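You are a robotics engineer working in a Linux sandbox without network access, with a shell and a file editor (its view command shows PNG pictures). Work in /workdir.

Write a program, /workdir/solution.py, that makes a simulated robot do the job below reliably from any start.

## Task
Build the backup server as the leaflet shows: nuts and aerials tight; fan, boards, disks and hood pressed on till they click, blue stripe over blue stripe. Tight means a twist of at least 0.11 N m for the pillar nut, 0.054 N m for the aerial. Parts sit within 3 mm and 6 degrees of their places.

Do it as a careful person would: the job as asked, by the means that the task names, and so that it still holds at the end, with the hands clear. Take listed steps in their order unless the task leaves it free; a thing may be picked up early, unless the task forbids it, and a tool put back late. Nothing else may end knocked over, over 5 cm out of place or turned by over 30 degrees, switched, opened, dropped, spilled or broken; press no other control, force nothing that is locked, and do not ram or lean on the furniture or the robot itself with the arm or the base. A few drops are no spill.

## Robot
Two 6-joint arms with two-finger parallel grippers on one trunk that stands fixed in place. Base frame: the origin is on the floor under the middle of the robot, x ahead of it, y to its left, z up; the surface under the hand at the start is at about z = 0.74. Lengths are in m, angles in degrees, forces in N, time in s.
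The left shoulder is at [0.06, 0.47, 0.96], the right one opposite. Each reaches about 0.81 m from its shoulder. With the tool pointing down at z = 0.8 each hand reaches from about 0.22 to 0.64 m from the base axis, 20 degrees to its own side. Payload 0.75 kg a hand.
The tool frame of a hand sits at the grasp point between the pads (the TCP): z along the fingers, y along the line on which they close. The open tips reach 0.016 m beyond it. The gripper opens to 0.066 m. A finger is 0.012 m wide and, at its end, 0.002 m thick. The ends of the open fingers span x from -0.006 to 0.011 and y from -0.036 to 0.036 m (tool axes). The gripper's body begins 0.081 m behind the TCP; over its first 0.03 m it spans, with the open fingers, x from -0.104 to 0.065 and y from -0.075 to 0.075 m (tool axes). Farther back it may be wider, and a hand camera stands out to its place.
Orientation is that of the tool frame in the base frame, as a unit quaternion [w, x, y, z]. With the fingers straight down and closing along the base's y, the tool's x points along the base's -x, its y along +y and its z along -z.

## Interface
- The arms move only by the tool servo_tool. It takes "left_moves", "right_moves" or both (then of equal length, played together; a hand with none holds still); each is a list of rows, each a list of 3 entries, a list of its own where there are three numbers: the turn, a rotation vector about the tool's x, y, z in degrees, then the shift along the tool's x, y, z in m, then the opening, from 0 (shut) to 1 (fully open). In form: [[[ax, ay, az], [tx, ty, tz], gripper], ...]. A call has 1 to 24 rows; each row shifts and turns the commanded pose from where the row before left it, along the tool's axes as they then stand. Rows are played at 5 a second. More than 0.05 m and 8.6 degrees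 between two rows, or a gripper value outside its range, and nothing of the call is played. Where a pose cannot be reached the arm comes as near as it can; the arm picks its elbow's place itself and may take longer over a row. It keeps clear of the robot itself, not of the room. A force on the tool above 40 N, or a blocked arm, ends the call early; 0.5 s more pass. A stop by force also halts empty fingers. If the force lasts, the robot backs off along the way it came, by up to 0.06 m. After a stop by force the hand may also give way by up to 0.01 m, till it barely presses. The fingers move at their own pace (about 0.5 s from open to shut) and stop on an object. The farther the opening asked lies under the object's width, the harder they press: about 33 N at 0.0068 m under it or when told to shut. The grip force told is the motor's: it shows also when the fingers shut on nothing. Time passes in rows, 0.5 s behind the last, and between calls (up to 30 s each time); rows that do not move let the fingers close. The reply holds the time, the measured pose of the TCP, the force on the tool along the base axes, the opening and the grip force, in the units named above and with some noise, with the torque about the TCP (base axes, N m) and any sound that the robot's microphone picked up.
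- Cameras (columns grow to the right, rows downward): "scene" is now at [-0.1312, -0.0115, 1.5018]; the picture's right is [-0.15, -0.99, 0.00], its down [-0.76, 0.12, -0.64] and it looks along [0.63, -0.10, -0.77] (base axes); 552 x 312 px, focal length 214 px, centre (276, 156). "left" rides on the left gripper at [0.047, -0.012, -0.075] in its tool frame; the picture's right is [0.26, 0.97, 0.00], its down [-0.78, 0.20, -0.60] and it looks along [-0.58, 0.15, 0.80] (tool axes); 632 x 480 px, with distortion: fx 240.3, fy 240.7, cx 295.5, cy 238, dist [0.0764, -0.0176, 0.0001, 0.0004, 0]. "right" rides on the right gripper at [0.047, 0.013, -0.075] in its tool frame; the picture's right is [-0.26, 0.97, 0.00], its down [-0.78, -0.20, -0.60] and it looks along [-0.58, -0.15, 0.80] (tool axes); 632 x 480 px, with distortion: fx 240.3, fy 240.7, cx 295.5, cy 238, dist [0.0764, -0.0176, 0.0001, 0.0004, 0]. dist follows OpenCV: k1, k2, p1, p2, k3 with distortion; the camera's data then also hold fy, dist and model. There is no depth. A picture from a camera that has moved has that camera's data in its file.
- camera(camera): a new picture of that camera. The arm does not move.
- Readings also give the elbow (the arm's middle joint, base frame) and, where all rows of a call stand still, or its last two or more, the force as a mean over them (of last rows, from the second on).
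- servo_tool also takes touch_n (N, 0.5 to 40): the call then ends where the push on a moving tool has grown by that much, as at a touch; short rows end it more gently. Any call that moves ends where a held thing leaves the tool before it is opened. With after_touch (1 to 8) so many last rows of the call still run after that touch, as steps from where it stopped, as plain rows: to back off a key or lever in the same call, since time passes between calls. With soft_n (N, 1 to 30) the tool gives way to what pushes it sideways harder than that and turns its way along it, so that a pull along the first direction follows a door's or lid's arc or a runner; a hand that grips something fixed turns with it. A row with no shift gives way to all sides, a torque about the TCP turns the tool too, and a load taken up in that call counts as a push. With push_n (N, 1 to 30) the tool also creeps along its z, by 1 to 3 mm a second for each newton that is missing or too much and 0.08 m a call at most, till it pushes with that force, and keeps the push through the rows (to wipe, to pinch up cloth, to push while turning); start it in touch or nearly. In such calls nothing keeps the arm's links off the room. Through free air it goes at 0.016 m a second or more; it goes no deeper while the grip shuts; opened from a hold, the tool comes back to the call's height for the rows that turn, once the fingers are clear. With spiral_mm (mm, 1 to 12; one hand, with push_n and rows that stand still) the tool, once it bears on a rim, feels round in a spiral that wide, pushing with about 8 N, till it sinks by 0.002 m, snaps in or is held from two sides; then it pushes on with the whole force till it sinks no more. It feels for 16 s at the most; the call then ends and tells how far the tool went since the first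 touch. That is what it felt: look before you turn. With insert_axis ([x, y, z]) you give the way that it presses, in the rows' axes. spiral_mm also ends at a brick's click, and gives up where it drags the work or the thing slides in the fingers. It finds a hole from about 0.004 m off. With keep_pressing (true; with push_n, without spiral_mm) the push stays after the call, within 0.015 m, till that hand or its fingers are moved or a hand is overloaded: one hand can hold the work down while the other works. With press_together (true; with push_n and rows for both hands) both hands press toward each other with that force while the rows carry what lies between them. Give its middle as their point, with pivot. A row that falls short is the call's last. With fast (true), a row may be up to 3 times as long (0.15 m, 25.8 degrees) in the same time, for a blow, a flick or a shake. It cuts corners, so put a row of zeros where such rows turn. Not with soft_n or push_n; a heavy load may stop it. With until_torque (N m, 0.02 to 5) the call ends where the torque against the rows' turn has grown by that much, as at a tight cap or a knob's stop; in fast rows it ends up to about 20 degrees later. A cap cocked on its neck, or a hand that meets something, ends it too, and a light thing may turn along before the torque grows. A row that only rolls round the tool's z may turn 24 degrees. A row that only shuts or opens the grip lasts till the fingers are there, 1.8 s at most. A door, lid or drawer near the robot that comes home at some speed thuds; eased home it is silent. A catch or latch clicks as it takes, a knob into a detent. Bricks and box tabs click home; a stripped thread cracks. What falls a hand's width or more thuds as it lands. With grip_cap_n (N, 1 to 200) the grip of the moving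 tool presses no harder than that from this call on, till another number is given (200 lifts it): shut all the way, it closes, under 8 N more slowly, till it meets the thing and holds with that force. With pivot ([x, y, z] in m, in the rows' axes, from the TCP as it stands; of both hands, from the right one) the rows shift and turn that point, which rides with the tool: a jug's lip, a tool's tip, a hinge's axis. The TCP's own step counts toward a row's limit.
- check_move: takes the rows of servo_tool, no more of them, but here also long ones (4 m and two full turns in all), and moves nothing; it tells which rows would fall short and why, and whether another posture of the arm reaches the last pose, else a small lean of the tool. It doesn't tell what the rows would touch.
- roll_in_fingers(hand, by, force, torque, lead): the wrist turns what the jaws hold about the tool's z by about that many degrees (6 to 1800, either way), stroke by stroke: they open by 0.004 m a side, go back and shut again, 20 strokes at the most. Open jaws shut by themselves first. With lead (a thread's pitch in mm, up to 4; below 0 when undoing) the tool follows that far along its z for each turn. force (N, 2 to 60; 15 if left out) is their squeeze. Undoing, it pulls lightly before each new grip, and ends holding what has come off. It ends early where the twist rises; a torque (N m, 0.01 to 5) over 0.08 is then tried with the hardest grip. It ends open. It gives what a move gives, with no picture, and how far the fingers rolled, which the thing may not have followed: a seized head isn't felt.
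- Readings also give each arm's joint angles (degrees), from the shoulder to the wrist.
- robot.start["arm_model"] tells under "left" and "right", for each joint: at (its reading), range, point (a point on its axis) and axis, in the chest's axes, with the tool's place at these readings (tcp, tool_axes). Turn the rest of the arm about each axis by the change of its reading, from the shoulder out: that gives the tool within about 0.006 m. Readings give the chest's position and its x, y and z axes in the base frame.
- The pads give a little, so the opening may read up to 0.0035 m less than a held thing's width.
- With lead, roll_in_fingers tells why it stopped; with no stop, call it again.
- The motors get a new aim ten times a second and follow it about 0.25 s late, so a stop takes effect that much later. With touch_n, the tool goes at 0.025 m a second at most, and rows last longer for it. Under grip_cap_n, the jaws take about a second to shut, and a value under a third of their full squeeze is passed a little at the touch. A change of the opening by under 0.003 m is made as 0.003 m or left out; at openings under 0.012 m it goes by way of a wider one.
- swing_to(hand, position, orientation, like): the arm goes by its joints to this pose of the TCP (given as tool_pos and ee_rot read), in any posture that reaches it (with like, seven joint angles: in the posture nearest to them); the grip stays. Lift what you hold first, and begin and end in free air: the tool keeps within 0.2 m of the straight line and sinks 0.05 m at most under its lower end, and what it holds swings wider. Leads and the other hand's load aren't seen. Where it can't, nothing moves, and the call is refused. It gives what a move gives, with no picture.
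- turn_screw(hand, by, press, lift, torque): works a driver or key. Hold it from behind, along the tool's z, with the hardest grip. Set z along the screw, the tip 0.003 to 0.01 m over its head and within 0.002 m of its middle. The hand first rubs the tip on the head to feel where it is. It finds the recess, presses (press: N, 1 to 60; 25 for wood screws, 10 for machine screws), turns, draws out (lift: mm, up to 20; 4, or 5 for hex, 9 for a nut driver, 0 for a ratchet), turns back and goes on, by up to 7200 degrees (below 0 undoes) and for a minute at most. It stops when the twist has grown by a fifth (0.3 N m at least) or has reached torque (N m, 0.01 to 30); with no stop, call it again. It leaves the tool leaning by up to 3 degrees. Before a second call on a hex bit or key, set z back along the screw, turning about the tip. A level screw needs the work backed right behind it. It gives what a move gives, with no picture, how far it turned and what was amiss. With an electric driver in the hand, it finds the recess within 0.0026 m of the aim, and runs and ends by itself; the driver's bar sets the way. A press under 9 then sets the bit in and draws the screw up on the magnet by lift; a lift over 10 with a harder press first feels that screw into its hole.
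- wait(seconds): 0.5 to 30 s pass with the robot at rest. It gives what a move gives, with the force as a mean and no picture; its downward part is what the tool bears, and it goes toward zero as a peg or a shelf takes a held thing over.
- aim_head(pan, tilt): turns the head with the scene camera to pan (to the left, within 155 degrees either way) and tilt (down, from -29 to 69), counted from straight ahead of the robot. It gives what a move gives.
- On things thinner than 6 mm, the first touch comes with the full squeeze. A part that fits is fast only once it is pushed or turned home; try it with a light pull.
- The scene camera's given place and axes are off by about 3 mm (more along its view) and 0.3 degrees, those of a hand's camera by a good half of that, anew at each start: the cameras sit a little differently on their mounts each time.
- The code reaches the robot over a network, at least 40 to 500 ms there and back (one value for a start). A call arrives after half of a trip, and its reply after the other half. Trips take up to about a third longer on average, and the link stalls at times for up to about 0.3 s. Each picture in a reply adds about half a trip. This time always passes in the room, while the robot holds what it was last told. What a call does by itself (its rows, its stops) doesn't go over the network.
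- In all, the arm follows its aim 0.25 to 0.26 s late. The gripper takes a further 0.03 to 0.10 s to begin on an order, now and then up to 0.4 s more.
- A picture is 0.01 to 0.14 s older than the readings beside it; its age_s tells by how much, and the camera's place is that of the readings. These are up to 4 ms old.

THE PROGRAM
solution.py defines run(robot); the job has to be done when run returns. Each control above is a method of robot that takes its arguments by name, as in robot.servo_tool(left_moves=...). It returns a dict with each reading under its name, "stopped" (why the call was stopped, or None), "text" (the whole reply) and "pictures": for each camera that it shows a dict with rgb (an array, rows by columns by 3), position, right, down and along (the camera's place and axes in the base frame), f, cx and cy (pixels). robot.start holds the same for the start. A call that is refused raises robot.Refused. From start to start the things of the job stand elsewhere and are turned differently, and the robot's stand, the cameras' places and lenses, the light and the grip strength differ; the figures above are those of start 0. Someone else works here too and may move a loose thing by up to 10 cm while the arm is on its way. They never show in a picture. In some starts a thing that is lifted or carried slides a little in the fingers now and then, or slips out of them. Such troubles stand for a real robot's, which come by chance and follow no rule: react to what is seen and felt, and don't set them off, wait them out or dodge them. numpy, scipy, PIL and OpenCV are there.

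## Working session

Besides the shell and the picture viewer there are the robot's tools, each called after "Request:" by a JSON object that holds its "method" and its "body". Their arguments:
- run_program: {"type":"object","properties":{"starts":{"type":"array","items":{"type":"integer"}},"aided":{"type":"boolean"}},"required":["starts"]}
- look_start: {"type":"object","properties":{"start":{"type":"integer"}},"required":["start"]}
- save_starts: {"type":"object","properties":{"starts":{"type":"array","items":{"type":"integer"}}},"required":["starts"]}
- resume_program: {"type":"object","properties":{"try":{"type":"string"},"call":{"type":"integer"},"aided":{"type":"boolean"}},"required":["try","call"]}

Start 0 reads:
clock: 0.0
left_tool_pos: [0.3205, 0.1493, 1.047]
left_ee_rot: [-0.008, 0.002, 1.0, 0.008]
left_wrist_force: [-0.3, -0.6, 0.5]
left_wrist_torque: [0.02, 0.03, -0.01]
left_width: 0.0659
left_grasp_force: 0.1
left_joint angles: [50.9, 11.4, 0.0, 77.8, 0.1, 92.1, 50.6]
left_elbow: [0.1339, 0.3789, 1.242]
right_tool_pos: [0.2734, -0.0926, 1.0778]
right_ee_rot: [-0.005, -0.001, 1.0, -0.009]
right_wrist_force: [0.0, 0.5, -0.4]
right_wrist_torque: [0.01, -0.01, -0.01]
right_width: 0.0659
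right_grasp_force: 0.2
right_joint angles: [60.5, 16.3, 0.0, 64.8, 0.0, 100.1, 60.3]
right_elbow: [0.13, -0.347, 1.231]
chest position: [0.0001, 0.0, 0.9599]
chest axes: [[1.0, -0.0002, 0.0], [0.0002, 1.0, 0.0], [0.0, 0.0, 1.0]]
head pan, tilt: [-8.7, 50.3]
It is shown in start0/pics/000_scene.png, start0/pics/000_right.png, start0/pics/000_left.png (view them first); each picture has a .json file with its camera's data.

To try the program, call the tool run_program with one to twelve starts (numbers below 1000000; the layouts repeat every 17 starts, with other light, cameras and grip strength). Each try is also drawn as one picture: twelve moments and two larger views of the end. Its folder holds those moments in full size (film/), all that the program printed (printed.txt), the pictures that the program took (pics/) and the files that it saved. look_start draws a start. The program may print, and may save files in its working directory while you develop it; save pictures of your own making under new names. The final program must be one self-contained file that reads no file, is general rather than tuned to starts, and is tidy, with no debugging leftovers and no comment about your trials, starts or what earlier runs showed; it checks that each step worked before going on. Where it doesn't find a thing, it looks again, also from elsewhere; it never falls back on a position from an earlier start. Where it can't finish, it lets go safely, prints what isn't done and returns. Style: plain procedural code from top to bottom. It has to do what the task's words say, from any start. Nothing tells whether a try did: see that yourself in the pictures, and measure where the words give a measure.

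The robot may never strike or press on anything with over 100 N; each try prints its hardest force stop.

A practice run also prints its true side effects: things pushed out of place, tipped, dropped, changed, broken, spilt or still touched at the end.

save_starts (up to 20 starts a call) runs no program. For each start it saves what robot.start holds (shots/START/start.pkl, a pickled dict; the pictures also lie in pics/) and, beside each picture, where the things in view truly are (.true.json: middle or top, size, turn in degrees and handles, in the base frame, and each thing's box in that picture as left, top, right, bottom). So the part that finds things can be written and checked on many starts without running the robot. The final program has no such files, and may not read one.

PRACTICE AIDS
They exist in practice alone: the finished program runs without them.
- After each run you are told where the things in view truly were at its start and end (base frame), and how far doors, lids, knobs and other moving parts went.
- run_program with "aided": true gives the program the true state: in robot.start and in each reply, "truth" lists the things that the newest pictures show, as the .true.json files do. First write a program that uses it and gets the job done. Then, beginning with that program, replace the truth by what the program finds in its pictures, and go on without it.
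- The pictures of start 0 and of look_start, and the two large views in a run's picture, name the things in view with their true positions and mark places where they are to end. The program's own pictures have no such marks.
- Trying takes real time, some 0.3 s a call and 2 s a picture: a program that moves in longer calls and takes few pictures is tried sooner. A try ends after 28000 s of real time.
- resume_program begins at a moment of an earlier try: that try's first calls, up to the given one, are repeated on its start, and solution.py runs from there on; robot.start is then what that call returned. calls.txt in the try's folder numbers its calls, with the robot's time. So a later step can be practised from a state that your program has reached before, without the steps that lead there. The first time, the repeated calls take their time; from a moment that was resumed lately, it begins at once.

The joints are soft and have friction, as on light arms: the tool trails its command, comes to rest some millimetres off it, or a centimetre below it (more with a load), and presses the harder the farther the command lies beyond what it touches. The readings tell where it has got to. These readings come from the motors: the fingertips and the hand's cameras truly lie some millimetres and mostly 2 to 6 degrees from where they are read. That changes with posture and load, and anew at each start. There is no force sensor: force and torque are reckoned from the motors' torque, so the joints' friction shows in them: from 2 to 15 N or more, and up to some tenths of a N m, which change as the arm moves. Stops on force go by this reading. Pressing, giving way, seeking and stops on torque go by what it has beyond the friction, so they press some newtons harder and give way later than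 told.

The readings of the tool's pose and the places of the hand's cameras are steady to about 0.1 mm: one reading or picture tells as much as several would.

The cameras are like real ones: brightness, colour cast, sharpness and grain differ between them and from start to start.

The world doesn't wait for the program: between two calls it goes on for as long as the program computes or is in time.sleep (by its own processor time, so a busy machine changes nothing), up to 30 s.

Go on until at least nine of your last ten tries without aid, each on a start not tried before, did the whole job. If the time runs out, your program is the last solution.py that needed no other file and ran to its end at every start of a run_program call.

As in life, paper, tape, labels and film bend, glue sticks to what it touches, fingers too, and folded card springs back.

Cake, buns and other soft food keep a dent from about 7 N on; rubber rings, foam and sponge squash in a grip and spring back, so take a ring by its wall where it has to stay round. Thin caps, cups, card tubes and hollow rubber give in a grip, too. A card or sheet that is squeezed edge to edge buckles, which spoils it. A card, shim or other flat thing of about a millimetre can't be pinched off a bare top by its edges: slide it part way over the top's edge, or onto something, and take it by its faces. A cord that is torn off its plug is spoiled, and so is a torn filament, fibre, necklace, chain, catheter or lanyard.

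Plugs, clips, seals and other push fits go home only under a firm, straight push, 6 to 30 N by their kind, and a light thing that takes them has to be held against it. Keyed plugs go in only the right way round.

```bash
cd /workdir; ls -laR . | head -50; cat start0/pics/*.json; nproc; free -g; python3 -c "import cv2, scipy, numpy; print(cv2.__version__, scipy.__version__, numpy.__version__)"
```

```text
.:
total 16
drwxr-xr-x  4 agent agent 4096 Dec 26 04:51 .
drwxr-xr-x 22 root  root  4096 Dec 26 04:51 ..
drwxr-xr-x  2 agent agent 4096 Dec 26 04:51 pics
drwxr-xr-x  3 agent agent 4096 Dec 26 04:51 start0

./pics:
total 8
drwxr-xr-x 2 agent agent 4096 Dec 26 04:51 .
drwxr-xr-x 4 agent agent 4096 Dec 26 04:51 ..

./start0:
total 12
drwxr-xr-x 3 agent agent 4096 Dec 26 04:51 .
drwxr-xr-x 4 agent agent 4096 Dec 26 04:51 ..
drwxr-xr-x 2 agent agent 4096 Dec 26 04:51 pics

./start0/pics:
total 1180
drwxr-xr-x 2 agent agent   4096 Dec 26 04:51 .
drwxr-xr-x 3 agent agent   4096 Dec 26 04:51 ..
-rw-r--r-- 1 agent agent    275 Jan  1  1970 000_left.json
-rw-r--r-- 1 agent agent 469580 Jan  1  1970 000_left.png
-rw-r--r-- 1 agent agent    279 Jan  1  1970 000_right.json
-rw-r--r-- 1 agent agent 417258 Jan  1  1970 000_right.png
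-rw-r--r-- 1 agent agent    200 Jan  1  1970 000_scene.json
-rw-r--r-- 1 agent agent 295057 Jan  1  1970 000_scene.png
{"position": [0.274, 0.1358, 1.1221], "right": [-0.2518, 0.9676, 0.0203], "down": [0.7846, 0.1918, 0.5896], "along": [0.5665, 0.1644, -0.8074], "f": 240.3, "cx": 295.5, "cy": 238.0, "fy": 240.7, "dist": [0.0764, -0.0176, 0.0001, 0.0004, 0], "model": "radial", "age_s": 0.036}{"position": [0.2274, -0.0776, 1.1541], "right": [0.2534, 0.9672, -0.0183], "down": [0.7811, -0.1934, 0.5937], "along": [0.5707, -0.1647, -0.8045], "f": 240.3, "cx": 295.5, "cy": 238.0, "fy": 240.7, "dist": [0.0764, -0.0176, 0.0001, 0.0004, 0], "model": "radial", "age_s": 0.017}{"position": [-0.1312, -0.0115, 1.5018], "right": [-0.1506, -0.9886, 0.0], "down": [-0.7604, 0.1159, -0.639], "along": [0.6317, -0.0963, -0.7692], "f": 214.4, "cx": 276.0, "cy": 156.0, "age_s": 0.016}2
               total        used        free      shared  buff/cache   available
Mem:               3           0           3           0           0           3
Swap:              0           0           0
4.12.0 1.16.1 2.3.5
```

View /workdir/start0/pics/000_scene.png

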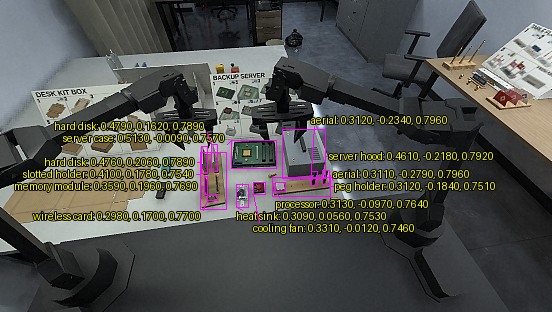

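View /workdir/start0/pics/000_right.png

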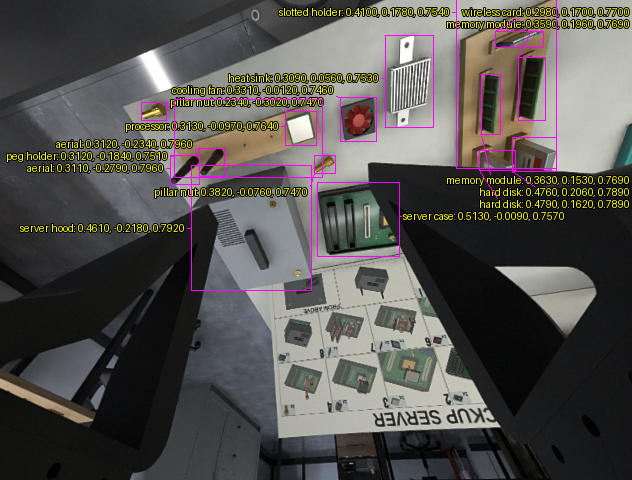

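View /workdir/start0/pics/000_left.png

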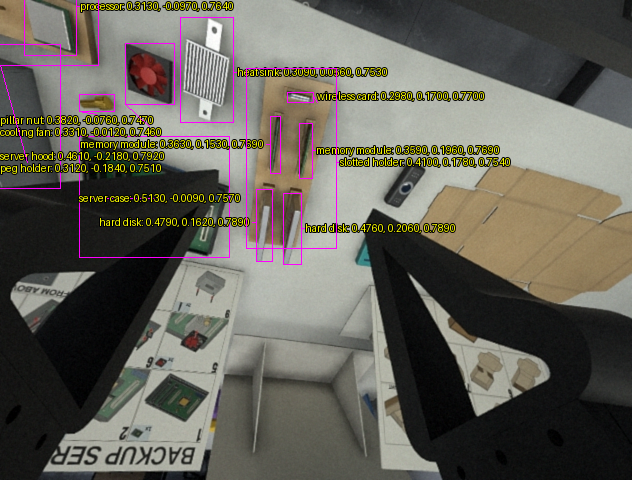

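Request:
{"method": "save_starts", "body": {"starts": [0,1,2,3,4,5,6,7,8,9,10,11,12,13,14,15,16]}}

```text
shots/0: start.pkl, pics/000_scene.true.json, pics/000_right.true.json, pics/000_left.true.json
shots/1: start.pkl, pics/000_scene.true.json, pics/000_right.true.json, pics/000_left.true.json
shots/2: start.pkl, pics/000_scene.true.json, pics/000_right.true.json, pics/000_left.true.json
shots/3: start.pkl, pics/000_scene.true.json, pics/000_right.true.json, pics/000_left.true.json
shots/4: start.pkl, pics/000_scene.true.json, pics/000_right.true.json, pics/000_left.true.json
shots/5: start.pkl, pics/000_scene.true.json, pics/000_right.true.json, pics/000_left.true.json
shots/6: start.pkl, pics/000_scene.true.json, pics/000_right.true.json, pics/000_left.true.json
shots/7: start.pkl, pics/000_scene.true.json, pics/000_right.true.json, pics/000_left.true.json
shots/8: start.pkl, pics/000_scene.true.json, pics/000_right.true.json, pics/000_left.true.json
shots/9: start.pkl, pics/000_scene.true.json, pics/000_right.true.json, pics/000_left.true.json
shots/10: start.pkl, pics/000_scene.true.json, pics/000_right.true.json, pics/000_left.true.json
shots/11: start.pkl, pics/000_scene.true.json, pics/000_right.true.json, pics/000_left.true.json
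shots/12: start.pkl, pics/000_scene.true.json, pics/000_right.true.json, pics/000_left.true.json
shots/13: start.pkl, pics/000_scene.true.json, pics/000_right.true.json, pics/000_left.true.json
shots/14: start.pkl, pics/000_scene.true.json, pics/000_right.true.json, pics/000_left.true.json
shots/15: start.pkl, pics/000_scene.true.json, pics/000_right.true.json, pics/000_left.true.json
shots/16: start.pkl, pics/000_scene.true.json, pics/000_right.true.json, pics/000_left.true.json
```

Request:
{"method": "look_start", "body": {"start": 1}}

```text
clock: 0.0
left_tool_pos: [0.3258, 0.1393, 1.0504]
left_ee_rot: [-0.006, 0.001, 1.0, 0.008]
left_wrist_force: [-0.1, 0.2, -0.3]
left_wrist_torque: [0.01, 0.02, 0.01]
left_width: 0.0659
left_grasp_force: 0.2
left_joint angles: [51.2, 13.6, 0.0, 73.9, 0.0, 93.6, 51.1]
left_elbow: [0.141, 0.3701, 1.2372]
right_tool_pos: [0.3349, -0.1093, 0.9769]
right_ee_rot: [-0.007, -0.004, 1.0, -0.008]
right_wrist_force: [0.2, 0.1, -0.5]
right_wrist_torque: [0.03, -0.03, -0.01]
right_width: 0.0659
right_grasp_force: 0.1
right_joint angles: [52.7, 20.5, 0.0, 77.8, 0.1, 82.9, 52.3]
right_elbow: [0.158, -0.3419, 1.2198]
chest position: [-0.0002, -0.0, 0.96]
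chest axes: [[1.0, 0.0, 0.0], [0.0, 1.0, 0.0], [0.0, 0.0, 1.0]]
head pan, tilt: [-15.1, 46.8]
pictures: runs/002_start1/pics/000_scene.png, runs/002_start1/pics/000_right.png, runs/002_start1/pics/000_left.png
```

```bash
cd /workdir; ls -R shots/0; cat shots/0/pics/*.true.json; python3 -c "
import pickle
d=pickle.load(open('shots/0/start.pkl','rb'))
for k,v in d.items():
    if k=='pictures':
        for c,p in v.items(): print(c,{kk:(vv if kk!='rgb' else vv.shape) for kk,vv in p.items()})
    else: print(k,':',v)
"
```

```text
shots/0:
pics
start.pkl

shots/0/pics:
000_left.json
000_left.png
000_left.true.json
000_right.json
000_right.png
000_right.true.json
000_scene.json
000_scene.png
000_scene.true.json
{"time_s": 0.0, "things": [{"name": "server case", "centre": [0.513, -0.009, 0.757], "size": [0.197, 0.147, 0.033], "yaw": -96.0, "tilt": 0, "foot_top_z": [0.74, 0.773], "box": [79, 136, 229, 257]}, {"name": "processor", "centre": [0.313, -0.097, 0.764], "size": [0.038, 0.038, 0.005], "yaw": -91.0, "tilt": 0, "foot_top_z": [0.762, 0.767], "box": [24, -6, 76, 55]}, {"name": "heat sink", "centre": [0.309, 0.056, 0.753], "size": [0.046, 0.104, 0.026], "yaw": -94.0, "tilt": 0, "foot_top_z": [0.74, 0.766], "box": [180, 17, 233, 122]}, {"name": "pillar nut", "centre": [0.382, -0.076, 0.747], "size": [0.016, 0.016, 0.034], "yaw": 24.0, "tilt": 82, "foot_top_z": [0.734, 0.76], "box": [79, 94, 114, 111]}, {"name": "pillar nut", "centre": [0.234, -0.302, 0.747], "size": [0.016, 0.016, 0.034], "yaw": -164.0, "tilt": 82, "foot_top_z": [0.734, 0.76]}, {"name": "cooling fan", "centre": [0.331, -0.012, 0.746], "size": [0.046, 0.046, 0.012], "yaw": -92.0, "tilt": 0, "foot_top_z": [0.74, 0.752], "box": [125, 43, 174, 104]}, {"name": "memory module", "centre": [0.359, 0.196, 0.769],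 "size": [0.004, 0.07, 0.03], "yaw": -85.0, "tilt": 0, "foot_top_z": [0.754, 0.784], "box": [299, 123, 312, 178]}, {"name": "memory module", "centre": [0.363, 0.153, 0.769], "size": [0.004, 0.07, 0.03], "yaw": -85.0, "tilt": 0, "foot_top_z": [0.754, 0.784], "box": [270, 116, 280, 173]}, {"name": "wireless card", "centre": [0.298, 0.17, 0.77], "size": [0.03, 0.004, 0.032], "yaw": -85.0, "tilt": 0, "foot_top_z": [0.754, 0.786], "box": [287, 92, 313, 102]}, {"name": "hard disk", "centre": [0.476, 0.206, 0.789], "size": [0.01, 0.1, 0.07], "yaw": -85.0, "tilt": 0, "foot_top_z": [0.754, 0.824], "box": [283, 193, 301, 264]}, {"name": "hard disk", "centre": [0.479, 0.162, 0.789], "size": [0.01, 0.1, 0.07], "yaw": -85.0, "tilt": 0, "foot_top_z": [0.754, 0.824], "box": [256, 189, 272, 261]}, {"name": "server hood", "centre": [0.461, -0.218, 0.792], "size": [0.197, 0.147, 0.104], "yaw": -2.0, "tilt": 0, "foot_top_z": [0.74, 0.844], "box": [-43, 44, 60, 188]}, {"name": "aerial", "centre": [0.312, -0.234, 0.796], "size": [0.014, 0.014, 0.085], "yaw": -91.0, "tilt": 0, "foot_top_z": [0.754, 0.839]}, {"name": "aerial", "centre": [0.311, -0.279, 0.796], "size": [0.014, 0.014, 0.085], "yaw": -91.0, "tilt": 0, "foot_top_z": [0.754, 0.839]}, {"name": "slotted holder", "centre": [0.41, 0.178, 0.754], "size": [0.09, 0.265, 0.028], "yaw": -85.0, "tilt": 0, "foot_top_z": [0.74, 0.768], "box": [246, 68, 336, 248]}, {"name": "peg holder", "centre": [0.312, -0.184, 0.751], "size": [0.23, 0.05, 0.022], "yaw": -91.0, "tilt": 0, "foot_top_z": [0.74, 0.762], "box": [-43, -18, 98, 65]}]}{"time_s": 0.0, "things": [{"name": "server case", "centre": [0.513, -0.009, 0.757], "size": [0.197, 0.147, 0.033], "yaw": -96.0, "tilt": 0, "foot_top_z": [0.74, 0.773], "box": [317, 182, 399, 256]}, {"name": "processor",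 "centre": [0.313, -0.097, 0.764], "size": [0.038, 0.038, 0.005], "yaw": -91.0, "tilt": 0, "foot_top_z": [0.762, 0.767], "box": [285, 111, 316, 145]}, {"name": "heat sink", "centre": [0.309, 0.056, 0.753], "size": [0.046, 0.104, 0.026], "yaw": -94.0, "tilt": 0, "foot_top_z": [0.74, 0.766], "box": [385, 35, 433, 127]}, {"name": "pillar nut", "centre": [0.382, -0.076, 0.747], "size": [0.016, 0.016, 0.034], "yaw": 24.0, "tilt": 82, "foot_top_z": [0.734, 0.76], "box": [314, 155, 335, 173]}, {"name": "pillar nut", "centre": [0.234, -0.302, 0.747], "size": [0.016, 0.016, 0.034], "yaw": -164.0, "tilt": 82, "foot_top_z": [0.734, 0.76], "box": [141, 102, 166, 120]}, {"name": "cooling fan", "centre": [0.331, -0.012, 0.746], "size": [0.046, 0.046, 0.012], "yaw": -92.0, "tilt": 0, "foot_top_z": [0.74, 0.752], "box": [340, 97, 376, 141]}, {"name": "memory module", "centre": [0.359, 0.196, 0.769], "size": [0.004, 0.07, 0.03], "yaw": -85.0, "tilt": 0, "foot_top_z": [0.754, 0.784], "box": [518, 57, 545, 120]}, {"name": "memory module", "centre": [0.363, 0.153, 0.769], "size": [0.004, 0.07, 0.03], "yaw": -85.0, "tilt": 0, "foot_top_z": [0.754, 0.784], "box": [481, 74, 500, 134]}, {"name": "wireless card", "centre": [0.298, 0.17, 0.77], "size": [0.03, 0.004, 0.032], "yaw": -85.0, "tilt": 0, "foot_top_z": [0.754, 0.786], "box": [495, 31, 543, 47]}, {"name": "hard disk", "centre": [0.476, 0.206, 0.789], "size": [0.01, 0.1, 0.07], "yaw": -85.0, "tilt": 0, "foot_top_z": [0.754, 0.824], "box": [512, 137, 556, 171]}, {"name": "hard disk", "centre": [0.479, 0.162, 0.789], "size": [0.01, 0.1, 0.07], "yaw": -85.0, "tilt": 0, "foot_top_z": [0.754, 0.824], "box": [479, 150, 515, 170]}, {"name": "server hood", "centre": [0.461, -0.218, 0.792], "size": [0.197, 0.147, 0.104], "yaw": -2.0, "tilt": 0, "foot_top_z":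 [0.74, 0.844], "box": [191, 165, 311, 290]}, {"name": "aerial", "centre": [0.312, -0.234, 0.796], "size": [0.014, 0.014, 0.085], "yaw": -91.0, "tilt": 0, "foot_top_z": [0.754, 0.839], "box": [199, 148, 224, 176]}, {"name": "aerial", "centre": [0.311, -0.279, 0.796], "size": [0.014, 0.014, 0.085], "yaw": -91.0, "tilt": 0, "foot_top_z": [0.754, 0.839], "box": [170, 155, 199, 184]}, {"name": "slotted holder", "centre": [0.41, 0.178, 0.754], "size": [0.09, 0.265, 0.028], "yaw": -85.0, "tilt": 0, "foot_top_z": [0.74, 0.768], "box": [456, -2, 556, 168]}, {"name": "peg holder", "centre": [0.312, -0.184, 0.751], "size": [0.23, 0.05, 0.022], "yaw": -91.0, "tilt": 0, "foot_top_z": [0.74, 0.762], "box": [174, 99, 322, 177]}]}{"time_s": 0.0, "things": [{"name": "server case", "centre": [0.513, -0.009, 0.757], "size": [0.197, 0.147, 0.033], "yaw": -96.0, "tilt": 0, "foot_top_z": [0.74, 0.773], "box": [231, 140, 276, 168]}, {"name": "processor", "centre": [0.313, -0.097, 0.764], "size": [0.038, 0.038, 0.005], "yaw": -91.0, "tilt": 0, "foot_top_z": [0.762, 0.767], "box": [275, 182, 285, 191]}, {"name": "heat sink", "centre": [0.309, 0.056, 0.753], "size": [0.046, 0.104, 0.026], "yaw": -94.0, "tilt": 0, "foot_top_z": [0.74, 0.766], "box": [236, 184, 248, 207]}, {"name": "pillar nut", "centre": [0.382, -0.076, 0.747], "size": [0.016, 0.016, 0.034], "yaw": 24.0, "tilt": 82, "foot_top_z": [0.734, 0.76]}, {"name": "pillar nut", "centre": [0.234, -0.302, 0.747], "size": [0.016, 0.016, 0.034], "yaw": -164.0, "tilt": 82, "foot_top_z": [0.734, 0.76]}, {"name": "cooling fan", "centre": [0.331, -0.012, 0.746], "size": [0.046, 0.046, 0.012], "yaw": -92.0, "tilt": 0, "foot_top_z": [0.74, 0.752], "box": [253, 182, 265, 194]}, {"name": "memory module", "centre": [0.359, 0.196, 0.769], "size": [0.004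, 0.07, 0.03], "yaw": -85.0, "tilt": 0, "foot_top_z": [0.754, 0.784], "box": [204, 176, 207, 194]}, {"name": "memory module", "centre": [0.363, 0.153, 0.769], "size": [0.004, 0.07, 0.03], "yaw": -85.0, "tilt": 0, "foot_top_z": [0.754, 0.784]}, {"name": "wireless card", "centre": [0.298, 0.17, 0.77], "size": [0.03, 0.004, 0.032], "yaw": -85.0, "tilt": 0, "foot_top_z": [0.754, 0.786], "box": [207, 195, 217, 200]}, {"name": "hard disk", "centre": [0.476, 0.206, 0.789], "size": [0.01, 0.1, 0.07], "yaw": -85.0, "tilt": 0, "foot_top_z": [0.754, 0.824], "box": [201, 146, 207, 173]}, {"name": "hard disk", "centre": [0.479, 0.162, 0.789], "size": [0.01, 0.1, 0.07], "yaw": -85.0, "tilt": 0, "foot_top_z": [0.754, 0.824], "box": [211, 144, 217, 171]}, {"name": "server hood", "centre": [0.461, -0.218, 0.792], "size": [0.197, 0.147, 0.104], "yaw": -2.0, "tilt": 0, "foot_top_z": [0.74, 0.844], "box": [282, 129, 325, 178]}, {"name": "aerial", "centre": [0.312, -0.234, 0.796], "size": [0.014, 0.014, 0.085], "yaw": -91.0, "tilt": 0, "foot_top_z": [0.754, 0.839], "box": [311, 171, 317, 185]}, {"name": "aerial", "centre": [0.311, -0.279, 0.796], "size": [0.014, 0.014, 0.085], "yaw": -91.0, "tilt": 0, "foot_top_z": [0.754, 0.839], "box": [322, 170, 329, 184]}, {"name": "slotted holder", "centre": [0.41, 0.178, 0.754], "size": [0.09, 0.265, 0.028], "yaw": -85.0, "tilt": 0, "foot_top_z": [0.74, 0.768], "box": [200, 152, 226, 209]}, {"name": "peg holder", "centre": [0.312, -0.184, 0.751], "size": [0.23, 0.05, 0.022], "yaw": -91.0, "tilt": 0, "foot_top_z": [0.74, 0.762], "box": [272, 177, 330, 196]}]}stopped : None
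text : clock: 0.0
left_tool_pos: [0.3205, 0.1493, 1.047]
left_ee_rot: [-0.008, 0.002, 1.0, 0.008]
left_wrist_force: [-0.3, -0.6, 0.5]
left_wrist_torque: [0.02, 0.03, -0.01]
left_width: 0.0659
left_grasp_force: 0.1
left_joint angles: [50.9, 11.4, 0.0, 77.8, 0.1, 92.1, 50.6]
left_elbow: [0.1339, 0.3789, 1.242]
right_tool_pos: [0.2734, -0.0926, 1.0778]
right_ee_rot: [-0.005, -0.001, 1.0, -0.009]
right_wrist_force: [0.0, 0.5, -0.4]
right_wrist_torque: [0.01, -0.01, -0.01]
right_width: 0.0659
right_grasp_force: 0.2
right_joint angles: [60.5, 16.3, 0.0, 64.8, 0.0, 100.1, 60.3]
right_elbow: [0.13, -0.347, 1.231]
chest position: [0.0001, 0.0, 0.9599]
chest axes: [[1.0, -0.0002, 0.0], [0.0002, 1.0, 0.0], [0.0, 0.0, 1.0]]
head pan, tilt: [-8.7, 50.3]
clock : 0.0
left_tool_pos : [0.3205, 0.1493, 1.047]
left_ee_rot : [-0.008, 0.002, 1.0, 0.008]
left_wrist_force : [-0.3, -0.6, 0.5]
left_wrist_torque : [0.02, 0.03, -0.01]
left_width : 0.0659
left_grasp_force : 0.1
left_joint angles : [50.9, 11.4, 0.0, 77.8, 0.1, 92.1, 50.6]
left_elbow : [0.1339, 0.3789, 1.242]
right_tool_pos : [0.2734, -0.0926, 1.0778]
right_ee_rot : [-0.005, -0.001, 1.0, -0.009]
right_wrist_force : [0.0, 0.5, -0.4]
right_wrist_torque : [0.01, -0.01, -0.01]
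right_width : 0.0659
right_grasp_force : 0.2
right_joint angles : [60.5, 16.3, 0.0, 64.8, 0.0, 100.1, 60.3]
right_elbow : [0.13, -0.347, 1.231]
chest position : [0.0001, 0.0, 0.9599]
chest axes : [[1.0, -0.0002, 0.0], [0.0002, 1.0, 0.0], [0.0, 0.0, 1.0]]
head pan, tilt : [-8.7, 50.3]
scene {'position': array([-0.1312, -0.0115,  1.5018]), 'right': array([-0.1506, -0.9886,  0.    ]), 'down': array([-0.7604,  0.1159, -0.639 ]), 'along': array([ 0.6317, -0.0963, -0.7692]), 'f': 214.4, 'cx': 276.0, 'cy': 156.0, 'age_s': 0.016, 'rgb': (312, 552, 3)}
right {'position': array([ 0.2274, -0.0776,  1.1541]), 'right': array([ 0.2534,  0.9672, -0.0183]), 'down': array([ 0.7811, -0.1934,  0.5937]), 'along': array([ 0.5707, -0.1647, -0.8045]), 'f': 240.3, 'cx': 295.5, 'cy': 238.0, 'fy': 240.7, 'dist': array([ 0.0764, -0.0176,  0.0001,  0.0004,  0.    ]), 'model': 'radial', 'age_s': 0.017, 'rgb': (480, 632, 3)}
left {'position': array([0.274 , 0.1358, 1.1221]), 'right': array([-0.2518,  0.9676,  0.0203]), 'down': array([0.7846, 0.1918, 0.5896]), 'along': array([ 0.5665,  0.1644, -0.8074]), 'f': 240.3, 'cx': 295.5, 'cy': 238.0, 'fy': 240.7, 'dist': array([ 0.0764, -0.0176,  0.0001,  0.0004,  0.    ]), 'model': 'radial', 'age_s': 0.036, 'rgb': (480, 632, 3)}
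arm_model : {'left': {'at': [50.86, 11.39, 0.0, 77.78, 0.12, 92.13, 50.58], 'range': [[-175.0, 175.0], [-104.0, 70.0], [0.0, 0.0], [2.0, 178.0], [-175.0, 175.0], [-105.0, 126.0], [-175.0, 175.0]], 'point': [[0.06, 0.47, -0.048], [0.06, 0.47, 0.0], [0.06, 0.47, 0.0], [0.1342, 0.3788, 0.2823], [0.2605, 0.2237, 0.2852], [0.3236, 0.1461, 0.2867], [0.3219, 0.1478, 0.1819]], 'axis': [[0.0, 0.0, -1.0], [0.7756, 0.6312, 0.0], [0.0, 0.0, 0.0], [0.7756, 0.6312, 0.0], [-0.6312, 0.7755, -0.0144], [0.7756, 0.6312, -0.0022], [0.0161, -0.0163, 0.9997]], 'slides': [False, False, False, False, False, False, False], 'tcp': [0.3205, 0.1494, 0.087], 'tool_axes': [[-0.9999, 0.0039, 0.0154], [0.0042, 0.9999, 0.0163], [-0.0153, 0.0163, -0.9998]]}, 'right': {'at': [60.49, 16.3, 0.0, 64.81, 0.04, 100.09, 60.3], 'range': [[-175.0, 175.0], [-104.0, 70.0], [0.0, 0.0], [2.0, 178.0], [-175.0, 175.0], [-105.0, 126.0], [-175.0, 175.0]], 'point': [[0.06, -0.47, -0.0481], [0.06, -0.47, 0.0], [0.06, -0.47, 0.0], [0.1296, -0.347, 0.2712], [0.227, -0.175, 0.3021], [0.2756, -0.089, 0.3176], [0.2745, -0.0909, 0.2128]], 'axis': [[0.0, 0.0, 1.0], [-0.8703, 0.4926, 0.0], [0.0, 0.0, 0.0], [-0.8703, 0.4926, 0.0], [0.4866, 0.8598, 0.1545], [-0.8703, 0.4925, 0.0007], [-0.011, -0.018, -0.9998]], 'slides': [False, False, False, False, False, False, False], 'tcp': [0.2735, -0.0926, 0.1179], 'tool_axes': [[-0.9999, -0.0026, 0.0102], [-0.0028, 0.9998, -0.018], [-0.0102, -0.018, -0.9998]]}}
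```

View /workdir/runs/002_start1/pics/000_scene.png

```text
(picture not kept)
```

View /workdir/runs/002_start1/pics/000_right.png

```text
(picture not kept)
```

```bash
cd /workdir; cat > truth_tab.py <<'E'
import json,sys,pickle
for s in range(17):
    t=json.load(open(f'shots/{s}/pics/000_scene.true.json'))
    d=pickle.load(open(f'shots/{s}/start.pkl','rb'))
    print('== start',s, d['left_tool_pos'], d['right_tool_pos'], d['head pan, tilt'], d['pictures']['scene']['position'], d['chest position'])
    for th in t['things']:
        print('  %-15s'%th['name'],th['centre'],th['yaw'],th['tilt'],th['size'] if s==0 else '', {k:v for k,v in th.items() if k not in ('name','centre','yaw','tilt','size','box','foot_top_z')} or '')
E
python3 truth_tab.py
```

```text
== start 0 [0.3205, 0.1493, 1.047] [0.2734, -0.0926, 1.0778] [-8.7, 50.3] [-0.1312 -0.0115  1.5018] [0.0001, 0.0, 0.9599]
  server case     [0.513, -0.009, 0.757] -96.0 0 [0.197, 0.147, 0.033] 
  processor       [0.313, -0.097, 0.764] -91.0 0 [0.038, 0.038, 0.005] 
  heat sink       [0.309, 0.056, 0.753] -94.0 0 [0.046, 0.104, 0.026] 
  pillar nut      [0.382, -0.076, 0.747] 24.0 82 [0.016, 0.016, 0.034] 
  pillar nut      [0.234, -0.302, 0.747] -164.0 82 [0.016, 0.016, 0.034] 
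  cooling fan     [0.331, -0.012, 0.746] -92.0 0 [0.046, 0.046, 0.012] 
  memory module   [0.359, 0.196, 0.769] -85.0 0 [0.004, 0.07, 0.03] 
  memory module   [0.363, 0.153, 0.769] -85.0 0 [0.004, 0.07, 0.03] 
  wireless card   [0.298, 0.17, 0.77] -85.0 0 [0.03, 0.004, 0.032] 
  hard disk       [0.476, 0.206, 0.789] -85.0 0 [0.01, 0.1, 0.07] 
  hard disk       [0.479, 0.162, 0.789] -85.0 0 [0.01, 0.1, 0.07] 
  server hood     [0.461, -0.218, 0.792] -2.0 0 [0.197, 0.147, 0.104] 
  aerial          [0.312, -0.234, 0.796] -91.0 0 [0.014, 0.014, 0.085] 
  aerial          [0.311, -0.279, 0.796] -91.0 0 [0.014, 0.014, 0.085] 
  slotted holder  [0.41, 0.178, 0.754] -85.0 0 [0.09, 0.265, 0.028] 
  peg holder      [0.312, -0.184, 0.751] -91.0 0 [0.23, 0.05, 0.022] 
== start 1 [0.3258, 0.1393, 1.0504] [0.3349, -0.1093, 0.9769] [-15.1, 46.8] [-0.1299 -0.0208  1.5065] [-0.0002, -0.0, 0.96]
  server case     [0.557, -0.016, 0.757] -83.0 0  
  processor       [0.338, -0.078, 0.764] -98.0 0  
  heat sink       [0.387, 0.008, 0.753] -95.0 0  
  pillar nut      [0.323, -0.147, 0.761] 60.0 82  
  pillar nut      [0.353, -0.249, 0.747] -175.0 83  
  cooling fan     [0.372, 0.125, 0.746] -19.0 0  
  memory module   [0.462, 0.257, 0.769] -95.0 0  
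  memory module   [0.458, 0.213, 0.769] -95.0 0  
  wireless card   [0.397, 0.241, 0.77] -95.0 0  
  hard disk       [0.578, 0.247, 0.789] -95.0 0  
  hard disk       [0.575, 0.203, 0.789] -95.0 0  
  server hood     [0.524, -0.247, 0.792] 2.0 0  
  aerial          [0.319, -0.214, 0.796] -98.0 0  
  aerial          [0.312, -0.258, 0.796] -98.0 0  
  peg holder      [0.326, -0.164, 0.751] -98.0 0  
  slotted holder  [0.509, 0.231, 0.754] -95.0 0  
== start 2 [0.3518, 0.2262, 1.0438] [0.3406, -0.0914, 1.0293] [10.7, 45.1] [-0.1271  0.0151  1.509 ] [0.0, -0.0, 0.96]
  server case     [0.599, 0.05, 0.757] 0.0 0  
  processor       [0.357, -0.026, 0.764] -88.0 0  
  heat sink       [0.442, 0.122, 0.753] -6.0 0  
  pillar nut      [0.567, 0.16, 0.747] 75.0 82  
  pillar nut      [0.338, 0.152, 0.747] -118.0 82  
  cooling fan     [0.365, 0.057, 0.746] 8.0 0  
  memory module   [0.487, 0.291, 0.769] -84.0 0  
  memory module   [0.492, 0.247, 0.769] -84.0 0  
  wireless card   [0.427, 0.263, 0.77] -84.0 0  
  hard disk       [0.604, 0.302, 0.789] -84.0 0  
  hard disk       [0.608, 0.258, 0.789] -84.0 0  
  server hood     [0.569, -0.158, 0.792] -23.0 0  
  aerial          [0.361, -0.163, 0.796] -88.0 0  
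  aerial          [0.363, -0.208, 0.796] -88.0 0  
  peg holder      [0.36, -0.113, 0.751] -88.0 0  
  slotted holder  [0.539, 0.274, 0.754] -84.0 0  
== start 3 [0.3738, 0.266, 1.0084] [0.3419, -0.0846, 0.9853] [-11.3, 55.0] [-0.1363 -0.0141  1.4956] [-0.0, 0.0, 0.9599]
  server case     [0.547, 0.045, 0.757] -92.0 0  
  processor       [0.318, -0.053, 0.764] -82.0 0  
  heat sink       [0.342, 0.106, 0.753] -90.0 0  
  pillar nut      [0.394, 0.161, 0.747] -158.0 83  
  pillar nut      [0.382, -0.191, 0.747] 4.0 82  
  cooling fan     [0.413, -0.054, 0.746] -97.0 0  
  memory module   [0.431, 0.277, 0.769] -95.0 0  
  memory module   [0.427, 0.233, 0.769] -95.0 0  
  wireless card   [0.366, 0.261, 0.77] -95.0 0  
  hard disk       [0.547, 0.266, 0.789] -95.0 0  
  hard disk       [0.543, 0.223, 0.789] -95.0 0  
  server hood     [0.544, -0.185, 0.792] -5.0 0  
  aerial          [0.338, -0.189, 0.796] -82.0 0  
  aerial          [0.344, -0.234, 0.796] -82.0 0  
  peg holder      [0.331, -0.14, 0.751] -82.0 0  
  slotted holder  [0.478, 0.251, 0.754] -95.0 0  
== start 4 [0.3712, 0.1904, 0.9758] [0.284, -0.0491, 1.0462] [19.4, 55.6] [-0.1396  0.0237  1.4948] [-0.0001, -0.0001, 0.9601]
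  server case     [0.478, 0.067, 0.757] 92.0 0  
  processor       [0.351, 0.012, 0.764] -89.0 0  
  heat sink       [0.339, 0.17, 0.753] -162.0 0  
  pillar nut      [0.308, -0.23, 0.747] 170.0 83  
  pillar nut      [0.294, -0.178, 0.747] -96.0 83  
  cooling fan     [0.319, 0.28, 0.746] -115.0 0  
  memory module   [0.456, 0.328, 0.769] -95.0 0  
  memory module   [0.452, 0.284, 0.769] -95.0 0  
  wireless card   [0.391, 0.312, 0.77] -95.0 0  
  hard disk       [0.573, 0.317, 0.789] -95.0 0  
  hard disk       [0.568, 0.273, 0.789] -95.0 0  
  server hood     [0.536, -0.127, 0.792] 0.0 0  
  aerial          [0.354, -0.125, 0.796] -89.0 0  
  aerial          [0.355, -0.17, 0.796] -89.0 0  
  slotted holder  [0.503, 0.301, 0.754] -95.0 0  
  peg holder      [0.353, -0.075, 0.751] -89.0 0  
== start 5 [0.3304, 0.1259, 1.0] [0.3223, -0.1441, 0.9931] [-3.3, 46.2] [-0.1268 -0.0047  1.5073] [0.0, 0.0001, 0.9599]
  server case     [0.603, -0.029, 0.757] -95.0 0  
  processor       [0.416, -0.109, 0.764] -96.0 0  
  heat sink       [0.6, 0.295, 0.753] 91.0 0  
  pillar nut      [0.335, -0.102, 0.747] 130.0 83  
  pillar nut      [0.358, -0.289, 0.753] 172.0 110  
  cooling fan     [0.406, 0.032, 0.746] -148.0 0  
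  memory module   [0.417, 0.21, 0.769] -90.0 0  
  memory module   [0.417, 0.166, 0.769] -90.0 0  
  wireless card   [0.354, 0.188, 0.77] -90.0 0  
  hard disk       [0.534, 0.209, 0.789] -90.0 0  
  hard disk       [0.534, 0.165, 0.789] -90.0 0  
  server hood     [0.568, -0.236, 0.792] -7.0 0  
  aerial          [0.402, -0.245, 0.796] -96.0 0  
  aerial          [0.398, -0.29, 0.796] -96.0 0  
  peg holder      [0.407, -0.195, 0.751] -96.0 0  
  slotted holder  [0.467, 0.188, 0.754] -90.0 0  
== start 6 [0.3666, 0.2006, 0.9753] [0.3382, -0.0985, 0.9767] [18.4, 61.6] [-0.1456  0.0205  1.4877] [-0.0001, 0.0, 0.9599]
  server case     [0.448, 0.027, 0.757] -95.0 0  
  processor       [0.224, -0.019, 0.764] -93.0 0  
  heat sink       [0.301, 0.097, 0.753] 161.0 0  
  pillar nut      [0.301, 0.011, 0.747] 133.0 83  
  pillar nut      [0.276, -0.096, 0.747] 67.0 83  
  cooling fan     [0.321, -0.05, 0.746] 87.0 0  
  memory module   [0.324, 0.255, 0.769] -95.0 0  
  memory module   [0.321, 0.211, 0.769] -95.0 0  
  wireless card   [0.26, 0.239, 0.77] -95.0 0  
  hard disk       [0.441, 0.244, 0.789] -95.0 0  
  hard disk       [0.437, 0.201, 0.789] -95.0 0  
  server hood     [0.438, -0.192, 0.792] 7.0 0  
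  aerial          [0.216, -0.156, 0.796] -93.0 0  
  aerial          [0.214, -0.201, 0.796] -93.0 0  
  slotted holder  [0.372, 0.228, 0.754] -95.0 0  
  peg holder      [0.219, -0.106, 0.751] -93.0 0  
== start 7 [0.3668, 0.2003, 1.042] [0.3163, -0.158, 1.039] [10.5, 42.3] [-0.1251  0.0153  1.5129] [0.0001, 0.0002, 0.9601]
  server case     [0.562, 0.002, 0.757] -85.0 0  
  processor       [0.317, -0.055, 0.764] -82.0 0  
  heat sink       [0.334, 0.054, 0.753] 38.0 0  
  pillar nut      [0.342, -0.137, 0.761] -24.0 82  
  pillar nut      [0.391, -0.328, 0.747] -117.0 82  
  cooling fan     [0.318, 0.191, 0.746] -98.0 0  
  memory module   [0.461, 0.222, 0.769] -87.0 0  
  memory module   [0.463, 0.178, 0.769] -87.0 0  
  wireless card   [0.399, 0.196, 0.77] -87.0 0  
  hard disk       [0.578, 0.228, 0.789] -87.0 0  
  hard disk       [0.58, 0.184, 0.789] -87.0 0  
  server hood     [0.543, -0.24, 0.792] 6.0 0  
  aerial          [0.335, -0.19, 0.796] -82.0 0  
  aerial          [0.341, -0.235, 0.796] -82.0 0  
  peg holder      [0.329, -0.141, 0.751] -82.0 0  
  slotted holder  [0.512, 0.202, 0.754] -87.0 0  
== start 8 [0.3721, 0.4418, 1.0029] [0.3511, -0.0097, 0.988] [-11.8, 44.0] [-0.1266 -0.0168  1.5104] [0.0, 0.0002, 0.96]
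  server case     [0.551, 0.131, 0.757] -82.0 0  
  processor       [0.315, 0.025, 0.764] -83.0 0  
  heat sink       [0.363, 0.244, 0.753] -78.0 0  
  pillar nut      [0.379, -0.088, 0.747] -18.0 82  
  cooling fan     [0.374, 0.163, 0.746] -83.0 0  
  memory module   [0.438, 0.399, 0.769] -87.0 0  
  memory module   [0.44, 0.355, 0.769] -87.0 0  
  wireless card   [0.376, 0.373, 0.77] -87.0 0  
  hard disk       [0.555, 0.405, 0.789] -87.0 0  
  hard disk       [0.557, 0.361, 0.789] -87.0 0  
  server hood     [0.54, -0.095, 0.792] 0.0 0  
  aerial          [0.332, -0.11, 0.796] -83.0 0  
  aerial          [0.338, -0.155, 0.796] -83.0 0  
  peg holder      [0.326, -0.061, 0.751] -83.0 0  
  webcam          [0.425, 0.525, 0.749] -6.0 0  
  slotted holder  [0.489, 0.379, 0.754] -87.0 0  
== start 9 [0.4454, 0.376, 1.0563] [0.2795, -0.0709, 1.0459] [-11.6, 58.2] [-0.1397 -0.0138  1.4917] [0.0, -0.0001, 0.9602]
  server case     [0.487, 0.055, 0.757] -79.0 0  
  processor       [0.308, -0.07, 0.764] -96.0 0  
  heat sink       [0.302, 0.138, 0.753] -105.0 0  
  pillar nut      [0.358, 0.041, 0.747] -159.0 82  
  pillar nut      [0.243, 0.069, 0.753] -173.0 112  
  cooling fan     [0.268, 0.045, 0.746] -111.0 0  
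  memory module   [0.34, 0.284, 0.769] -97.0 0  
  memory module   [0.334, 0.241, 0.769] -97.0 0  
  wireless card   [0.274, 0.27, 0.77] -97.0 0  
  hard disk       [0.456, 0.271, 0.789] -97.0 0  
  hard disk       [0.451, 0.227, 0.789] -97.0 0  
  server hood     [0.47, -0.177, 0.792] 175.0 0  
  aerial          [0.294, -0.207, 0.796] -96.0 0  
  aerial          [0.29, -0.251, 0.796] -96.0 0  
  peg holder      [0.299, -0.157, 0.751] -96.0 0  
  usb hub         [0.505, 0.43, 0.748] 5.0 0  
== start 10 [0.3223, 0.1462, 1.0256] [0.3275, -0.1316, 1.0382] [-16.2, 50.4] [-0.1334 -0.0214  1.5016] [-0.0001, -0.0, 0.9599]
  server case     [0.449, 0.006, 0.757] 0.0 0  
  processor       [0.233, -0.073, 0.764] -80.0 0  
  heat sink       [0.255, 0.1, 0.753] 95.0 0  
  pillar nut      [0.54, -0.119, 0.747] 69.0 82  
  cooling fan     [0.24, 0.018, 0.746] 142.0 0  
  memory module   [0.336, 0.235, 0.769] -95.0 0  
  memory module   [0.333, 0.191, 0.769] -95.0 0  
  wireless card   [0.271, 0.218, 0.77] -95.0 0  
  hard disk       [0.453, 0.226, 0.789] -95.0 0  
  hard disk       [0.449, 0.182, 0.789] -95.0 0  
  server hood     [0.404, -0.201, 0.792] 102.0 0  
  aerial          [0.255, -0.208, 0.796] -80.0 0  
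  aerial          [0.263, -0.252, 0.796] -80.0 0  
  slotted holder  [0.384, 0.209, 0.754] -95.0 0  
  peg holder      [0.247, -0.159, 0.751] -80.0 0  
  webcam          [0.325, 0.375, 0.749] -6.0 0  
== start 11 [0.3555, 0.22, 1.0487] [0.2825, -0.0579, 1.0657] [22.0, 50.4] [-0.1359  0.0286  1.5016] [-0.0, 0.0, 0.9598]
  server case     [0.526, 0.024, 0.757] -92.0 0  
  processor       [0.3, -0.076, 0.764] -87.0 0  
  heat sink       [0.3, 0.107, 0.753] -88.0 0  
  pillar nut      [0.272, 0.22, 0.747] 148.0 82  
  pillar nut      [0.237, 0.202, 0.747] -156.0 83  
  cooling fan     [0.311, -0.007, 0.746] -86.0 0  
  memory module   [0.401, 0.262, 0.769] -79.0 0  
  memory module   [0.41, 0.219, 0.769] -79.0 0  
  wireless card   [0.344, 0.228, 0.77] -79.0 0  
  hard disk       [0.516, 0.285, 0.789] -79.0 0  
  hard disk       [0.525, 0.241, 0.789] -79.0 0  
  server hood     [0.48, -0.185, 0.792] -1.0 0  
  aerial          [0.308, -0.213, 0.796] -87.0 0  
  aerial          [0.31, -0.258, 0.796] -87.0 0  
  slotted holder  [0.454, 0.25, 0.754] -79.0 0  
  peg holder      [0.305, -0.163, 0.751] -87.0 0  
== start 12 [0.3342, 0.3832, 1.0062] [0.35, 0.0045, 0.9487] [9.1, 61.0] [-0.1423  0.0103  1.4885] [-0.0001, 0.0001, 0.9601]
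  server case     [0.492, 0.134, 0.757] -85.0 0  
  processor       [0.306, 0.035, 0.764] -86.0 0  
  heat sink       [0.267, 0.197, 0.753] -176.0 0  
  pillar nut      [0.339, 0.163, 0.747] 179.0 83  
  pillar nut      [0.238, 0.071, 0.747] 48.0 82  
  cooling fan     [0.363, 0.129, 0.746] 173.0 0  
  memory module   [0.394, 0.339, 0.769] -78.0 0  
  memory module   [0.403, 0.296, 0.769] -78.0 0  
  wireless card   [0.337, 0.304, 0.77] -78.0 0  
  hard disk       [0.509, 0.363, 0.789] -78.0 0  
  hard disk       [0.518, 0.319, 0.789] -78.0 0  
  server hood     [0.475, -0.072, 0.792] 6.0 0  
  aerial          [0.316, -0.101, 0.796] -86.0 0  
  aerial          [0.319, -0.146, 0.796] -86.0 0  
  peg holder      [0.312, -0.052, 0.751] -86.0 0  
  slotted holder  [0.447, 0.327, 0.754] -78.0 0  
== start 13 [0.4068, 0.2801, 1.0046] [0.348, -0.0523, 0.9777] [17.1, 43.0] [-0.1278  0.0244  1.5119] [-0.0, -0.0, 0.9601]
  server case     [0.523, 0.093, 0.757] -89.0 0  
  processor       [0.329, 0.008, 0.764] -90.0 0  
  heat sink       [0.339, 0.149, 0.753] 20.0 0  
  pillar nut      [0.417, 0.046, 0.747] -6.0 82  
  pillar nut      [0.64, 0.035, 0.747] -137.0 82  
  cooling fan     [0.533, 0.368, 0.746] -159.0 0  
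  memory module   [0.46, 0.296, 0.769] -90.0 0  
  memory module   [0.459, 0.252, 0.769] -90.0 0  
  wireless card   [0.397, 0.275, 0.77] -90.0 0  
  hard disk       [0.577, 0.296, 0.789] -90.0 0  
  hard disk       [0.576, 0.252, 0.789] -90.0 0  
  server hood     [0.517, -0.133, 0.792] 6.0 0  
  aerial          [0.329, -0.129, 0.796] -90.0 0  
  aerial          [0.329, -0.174, 0.796] -90.0 0  
  peg holder      [0.329, -0.079, 0.751] -90.0 0  
  slotted holder  [0.509, 0.274, 0.754] -90.0 0  
== start 14 [0.3158, 0.1594, 1.0614] [0.3282, -0.1296, 1.0511] [12.1, 58.2] [-0.1399  0.0144  1.4917] [-0.0, 0.0001, 0.9601]
  server case     [0.512, 0.005, 0.757] -101.0 0  
  processor       [0.339, -0.114, 0.764] -96.0 0  
  heat sink       [0.393, 0.302, 0.753] 91.0 0  
  pillar nut      [0.385, 0.069, 0.747] 178.0 82  
  pillar nut      [0.291, 0.157, 0.747] 172.0 82  
  cooling fan     [0.368, 0.031, 0.746] -115.0 0  
  memory module   [0.454, 0.213, 0.769] -91.0 0  
  memory module   [0.453, 0.169, 0.769] -91.0 0  
  wireless card   [0.391, 0.192, 0.77] -91.0 0  
  hard disk       [0.571, 0.21, 0.789] -91.0 0  
  hard disk       [0.57, 0.166, 0.789] -91.0 0  
  server hood     [0.495, -0.243, 0.792] -5.0 0  
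  aerial          [0.326, -0.25, 0.796] -96.0 0  
  aerial          [0.322, -0.295, 0.796] -96.0 0  
  peg holder      [0.331, -0.2, 0.751] -96.0 0  
  slotted holder  [0.503, 0.19, 0.754] -91.0 0  
== start 15 [0.4012, 0.244, 0.9949] [0.3424, -0.0829, 0.9942] [-7.6, 55.9] [-0.1365 -0.0094  1.4945] [-0.0, 0.0001, 0.9598]
  server case     [0.539, 0.049, 0.757] -113.0 0  
  processor       [0.378, -0.056, 0.764] -90.0 0  
  heat sink       [0.348, 0.127, 0.753] -82.0 0  
  pillar nut      [0.307, -0.177, 0.747] -124.0 81  
  pillar nut      [0.339, 0.022, 0.747] -111.0 82  
  cooling fan     [0.315, 0.305, 0.746] 151.0 0  
  memory module   [0.455, 0.274, 0.769] -75.0 0  
  memory module   [0.467, 0.232, 0.769] -75.0 0  
  wireless card   [0.4, 0.237, 0.77] -75.0 0  
  hard disk       [0.569, 0.304, 0.789] -75.0 0  
  hard disk       [0.58, 0.261, 0.789] -75.0 0  
  server hood     [0.55, -0.173, 0.792] -2.0 0  
  aerial          [0.379, -0.193, 0.796] -90.0 0  
  aerial          [0.38, -0.238, 0.796] -90.0 0  
  peg holder      [0.379, -0.143, 0.751] -90.0 0  
  slotted holder  [0.509, 0.266, 0.754] -75.0 0  
== start 16 [0.4238, 0.3675, 1.0718] [0.2812, -0.0644, 1.0727] [2.7, 47.3] [-0.1277  0.0037  1.5057] [0.0001, 0.0002, 0.9599]
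  server case     [0.478, 0.073, 0.757] -81.0 0  
  processor       [0.304, 0.021, 0.764] -90.0 0  
  heat sink       [0.317, 0.16, 0.753] -90.0 0  
  pillar nut      [0.232, 0.072, 0.747] 163.0 82  
  pillar nut      [0.236, 0.128, 0.747] -118.0 82  
  cooling fan     [0.301, 0.368, 0.746] -30.0 0  
  memory module   [0.389, 0.283, 0.769] -89.0 0  
  memory module   [0.389, 0.239, 0.769] -89.0 0  
  wireless card   [0.326, 0.26, 0.77] -89.0 0  
  hard disk       [0.506, 0.284, 0.789] -89.0 0  
  hard disk       [0.506, 0.24, 0.789] -89.0 0  
  server hood     [0.462, -0.14, 0.792] 1.0 0  
  aerial          [0.304, -0.116, 0.796] -90.0 0  
  aerial          [0.305, -0.161, 0.796] -90.0 0  
  peg holder      [0.304, -0.066, 0.751] -90.0 0  
  slotted holder  [0.438, 0.261, 0.754] -89.0 0  
```

```bash
cd /workdir; mkdir -p v; cat > mont.py <<'E'
import sys, cv2, numpy as np
def mont(files, out, cols=2, scale=1.0, rot=False):
    ims=[cv2.imread(f) if isinstance(f,str) else f for f in files]
    if rot: ims=[i[::-1,::-1] for i in ims]
    ims=[cv2.resize(i,None,fx=scale,fy=scale,interpolation=cv2.INTER_CUBIC) for i in ims]
    h=max(i.shape[0] for i in ims); w=max(i.shape[1] for i in ims)
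    rows=(len(ims)+cols-1)//cols
    M=np.zeros((rows*h,cols*w,3),np.uint8)
    for k,i in enumerate(ims):
        M[(k//cols)*h:(k//cols)*h+i.shape[0],(k%cols)*w:(k%cols)*w+i.shape[1]]=i
    cv2.imwrite(out,M)
if __name__=='__main__':
    mont(sys.argv[4:],sys.argv[1],int(sys.argv[2]),float(sys.argv[3]))
E
python3 -c "
from mont import *
mont([f'shots/{s}/pics/000_right.png' for s in (0,4,9,12)],'v/a.png',2,1.4,rot=True)
mont([f'shots/{s}/pics/000_scene.png' for s in (0,2,4,9,12,13)],'v/b.png',2,1.6)
"
```

```text
(no output)
```

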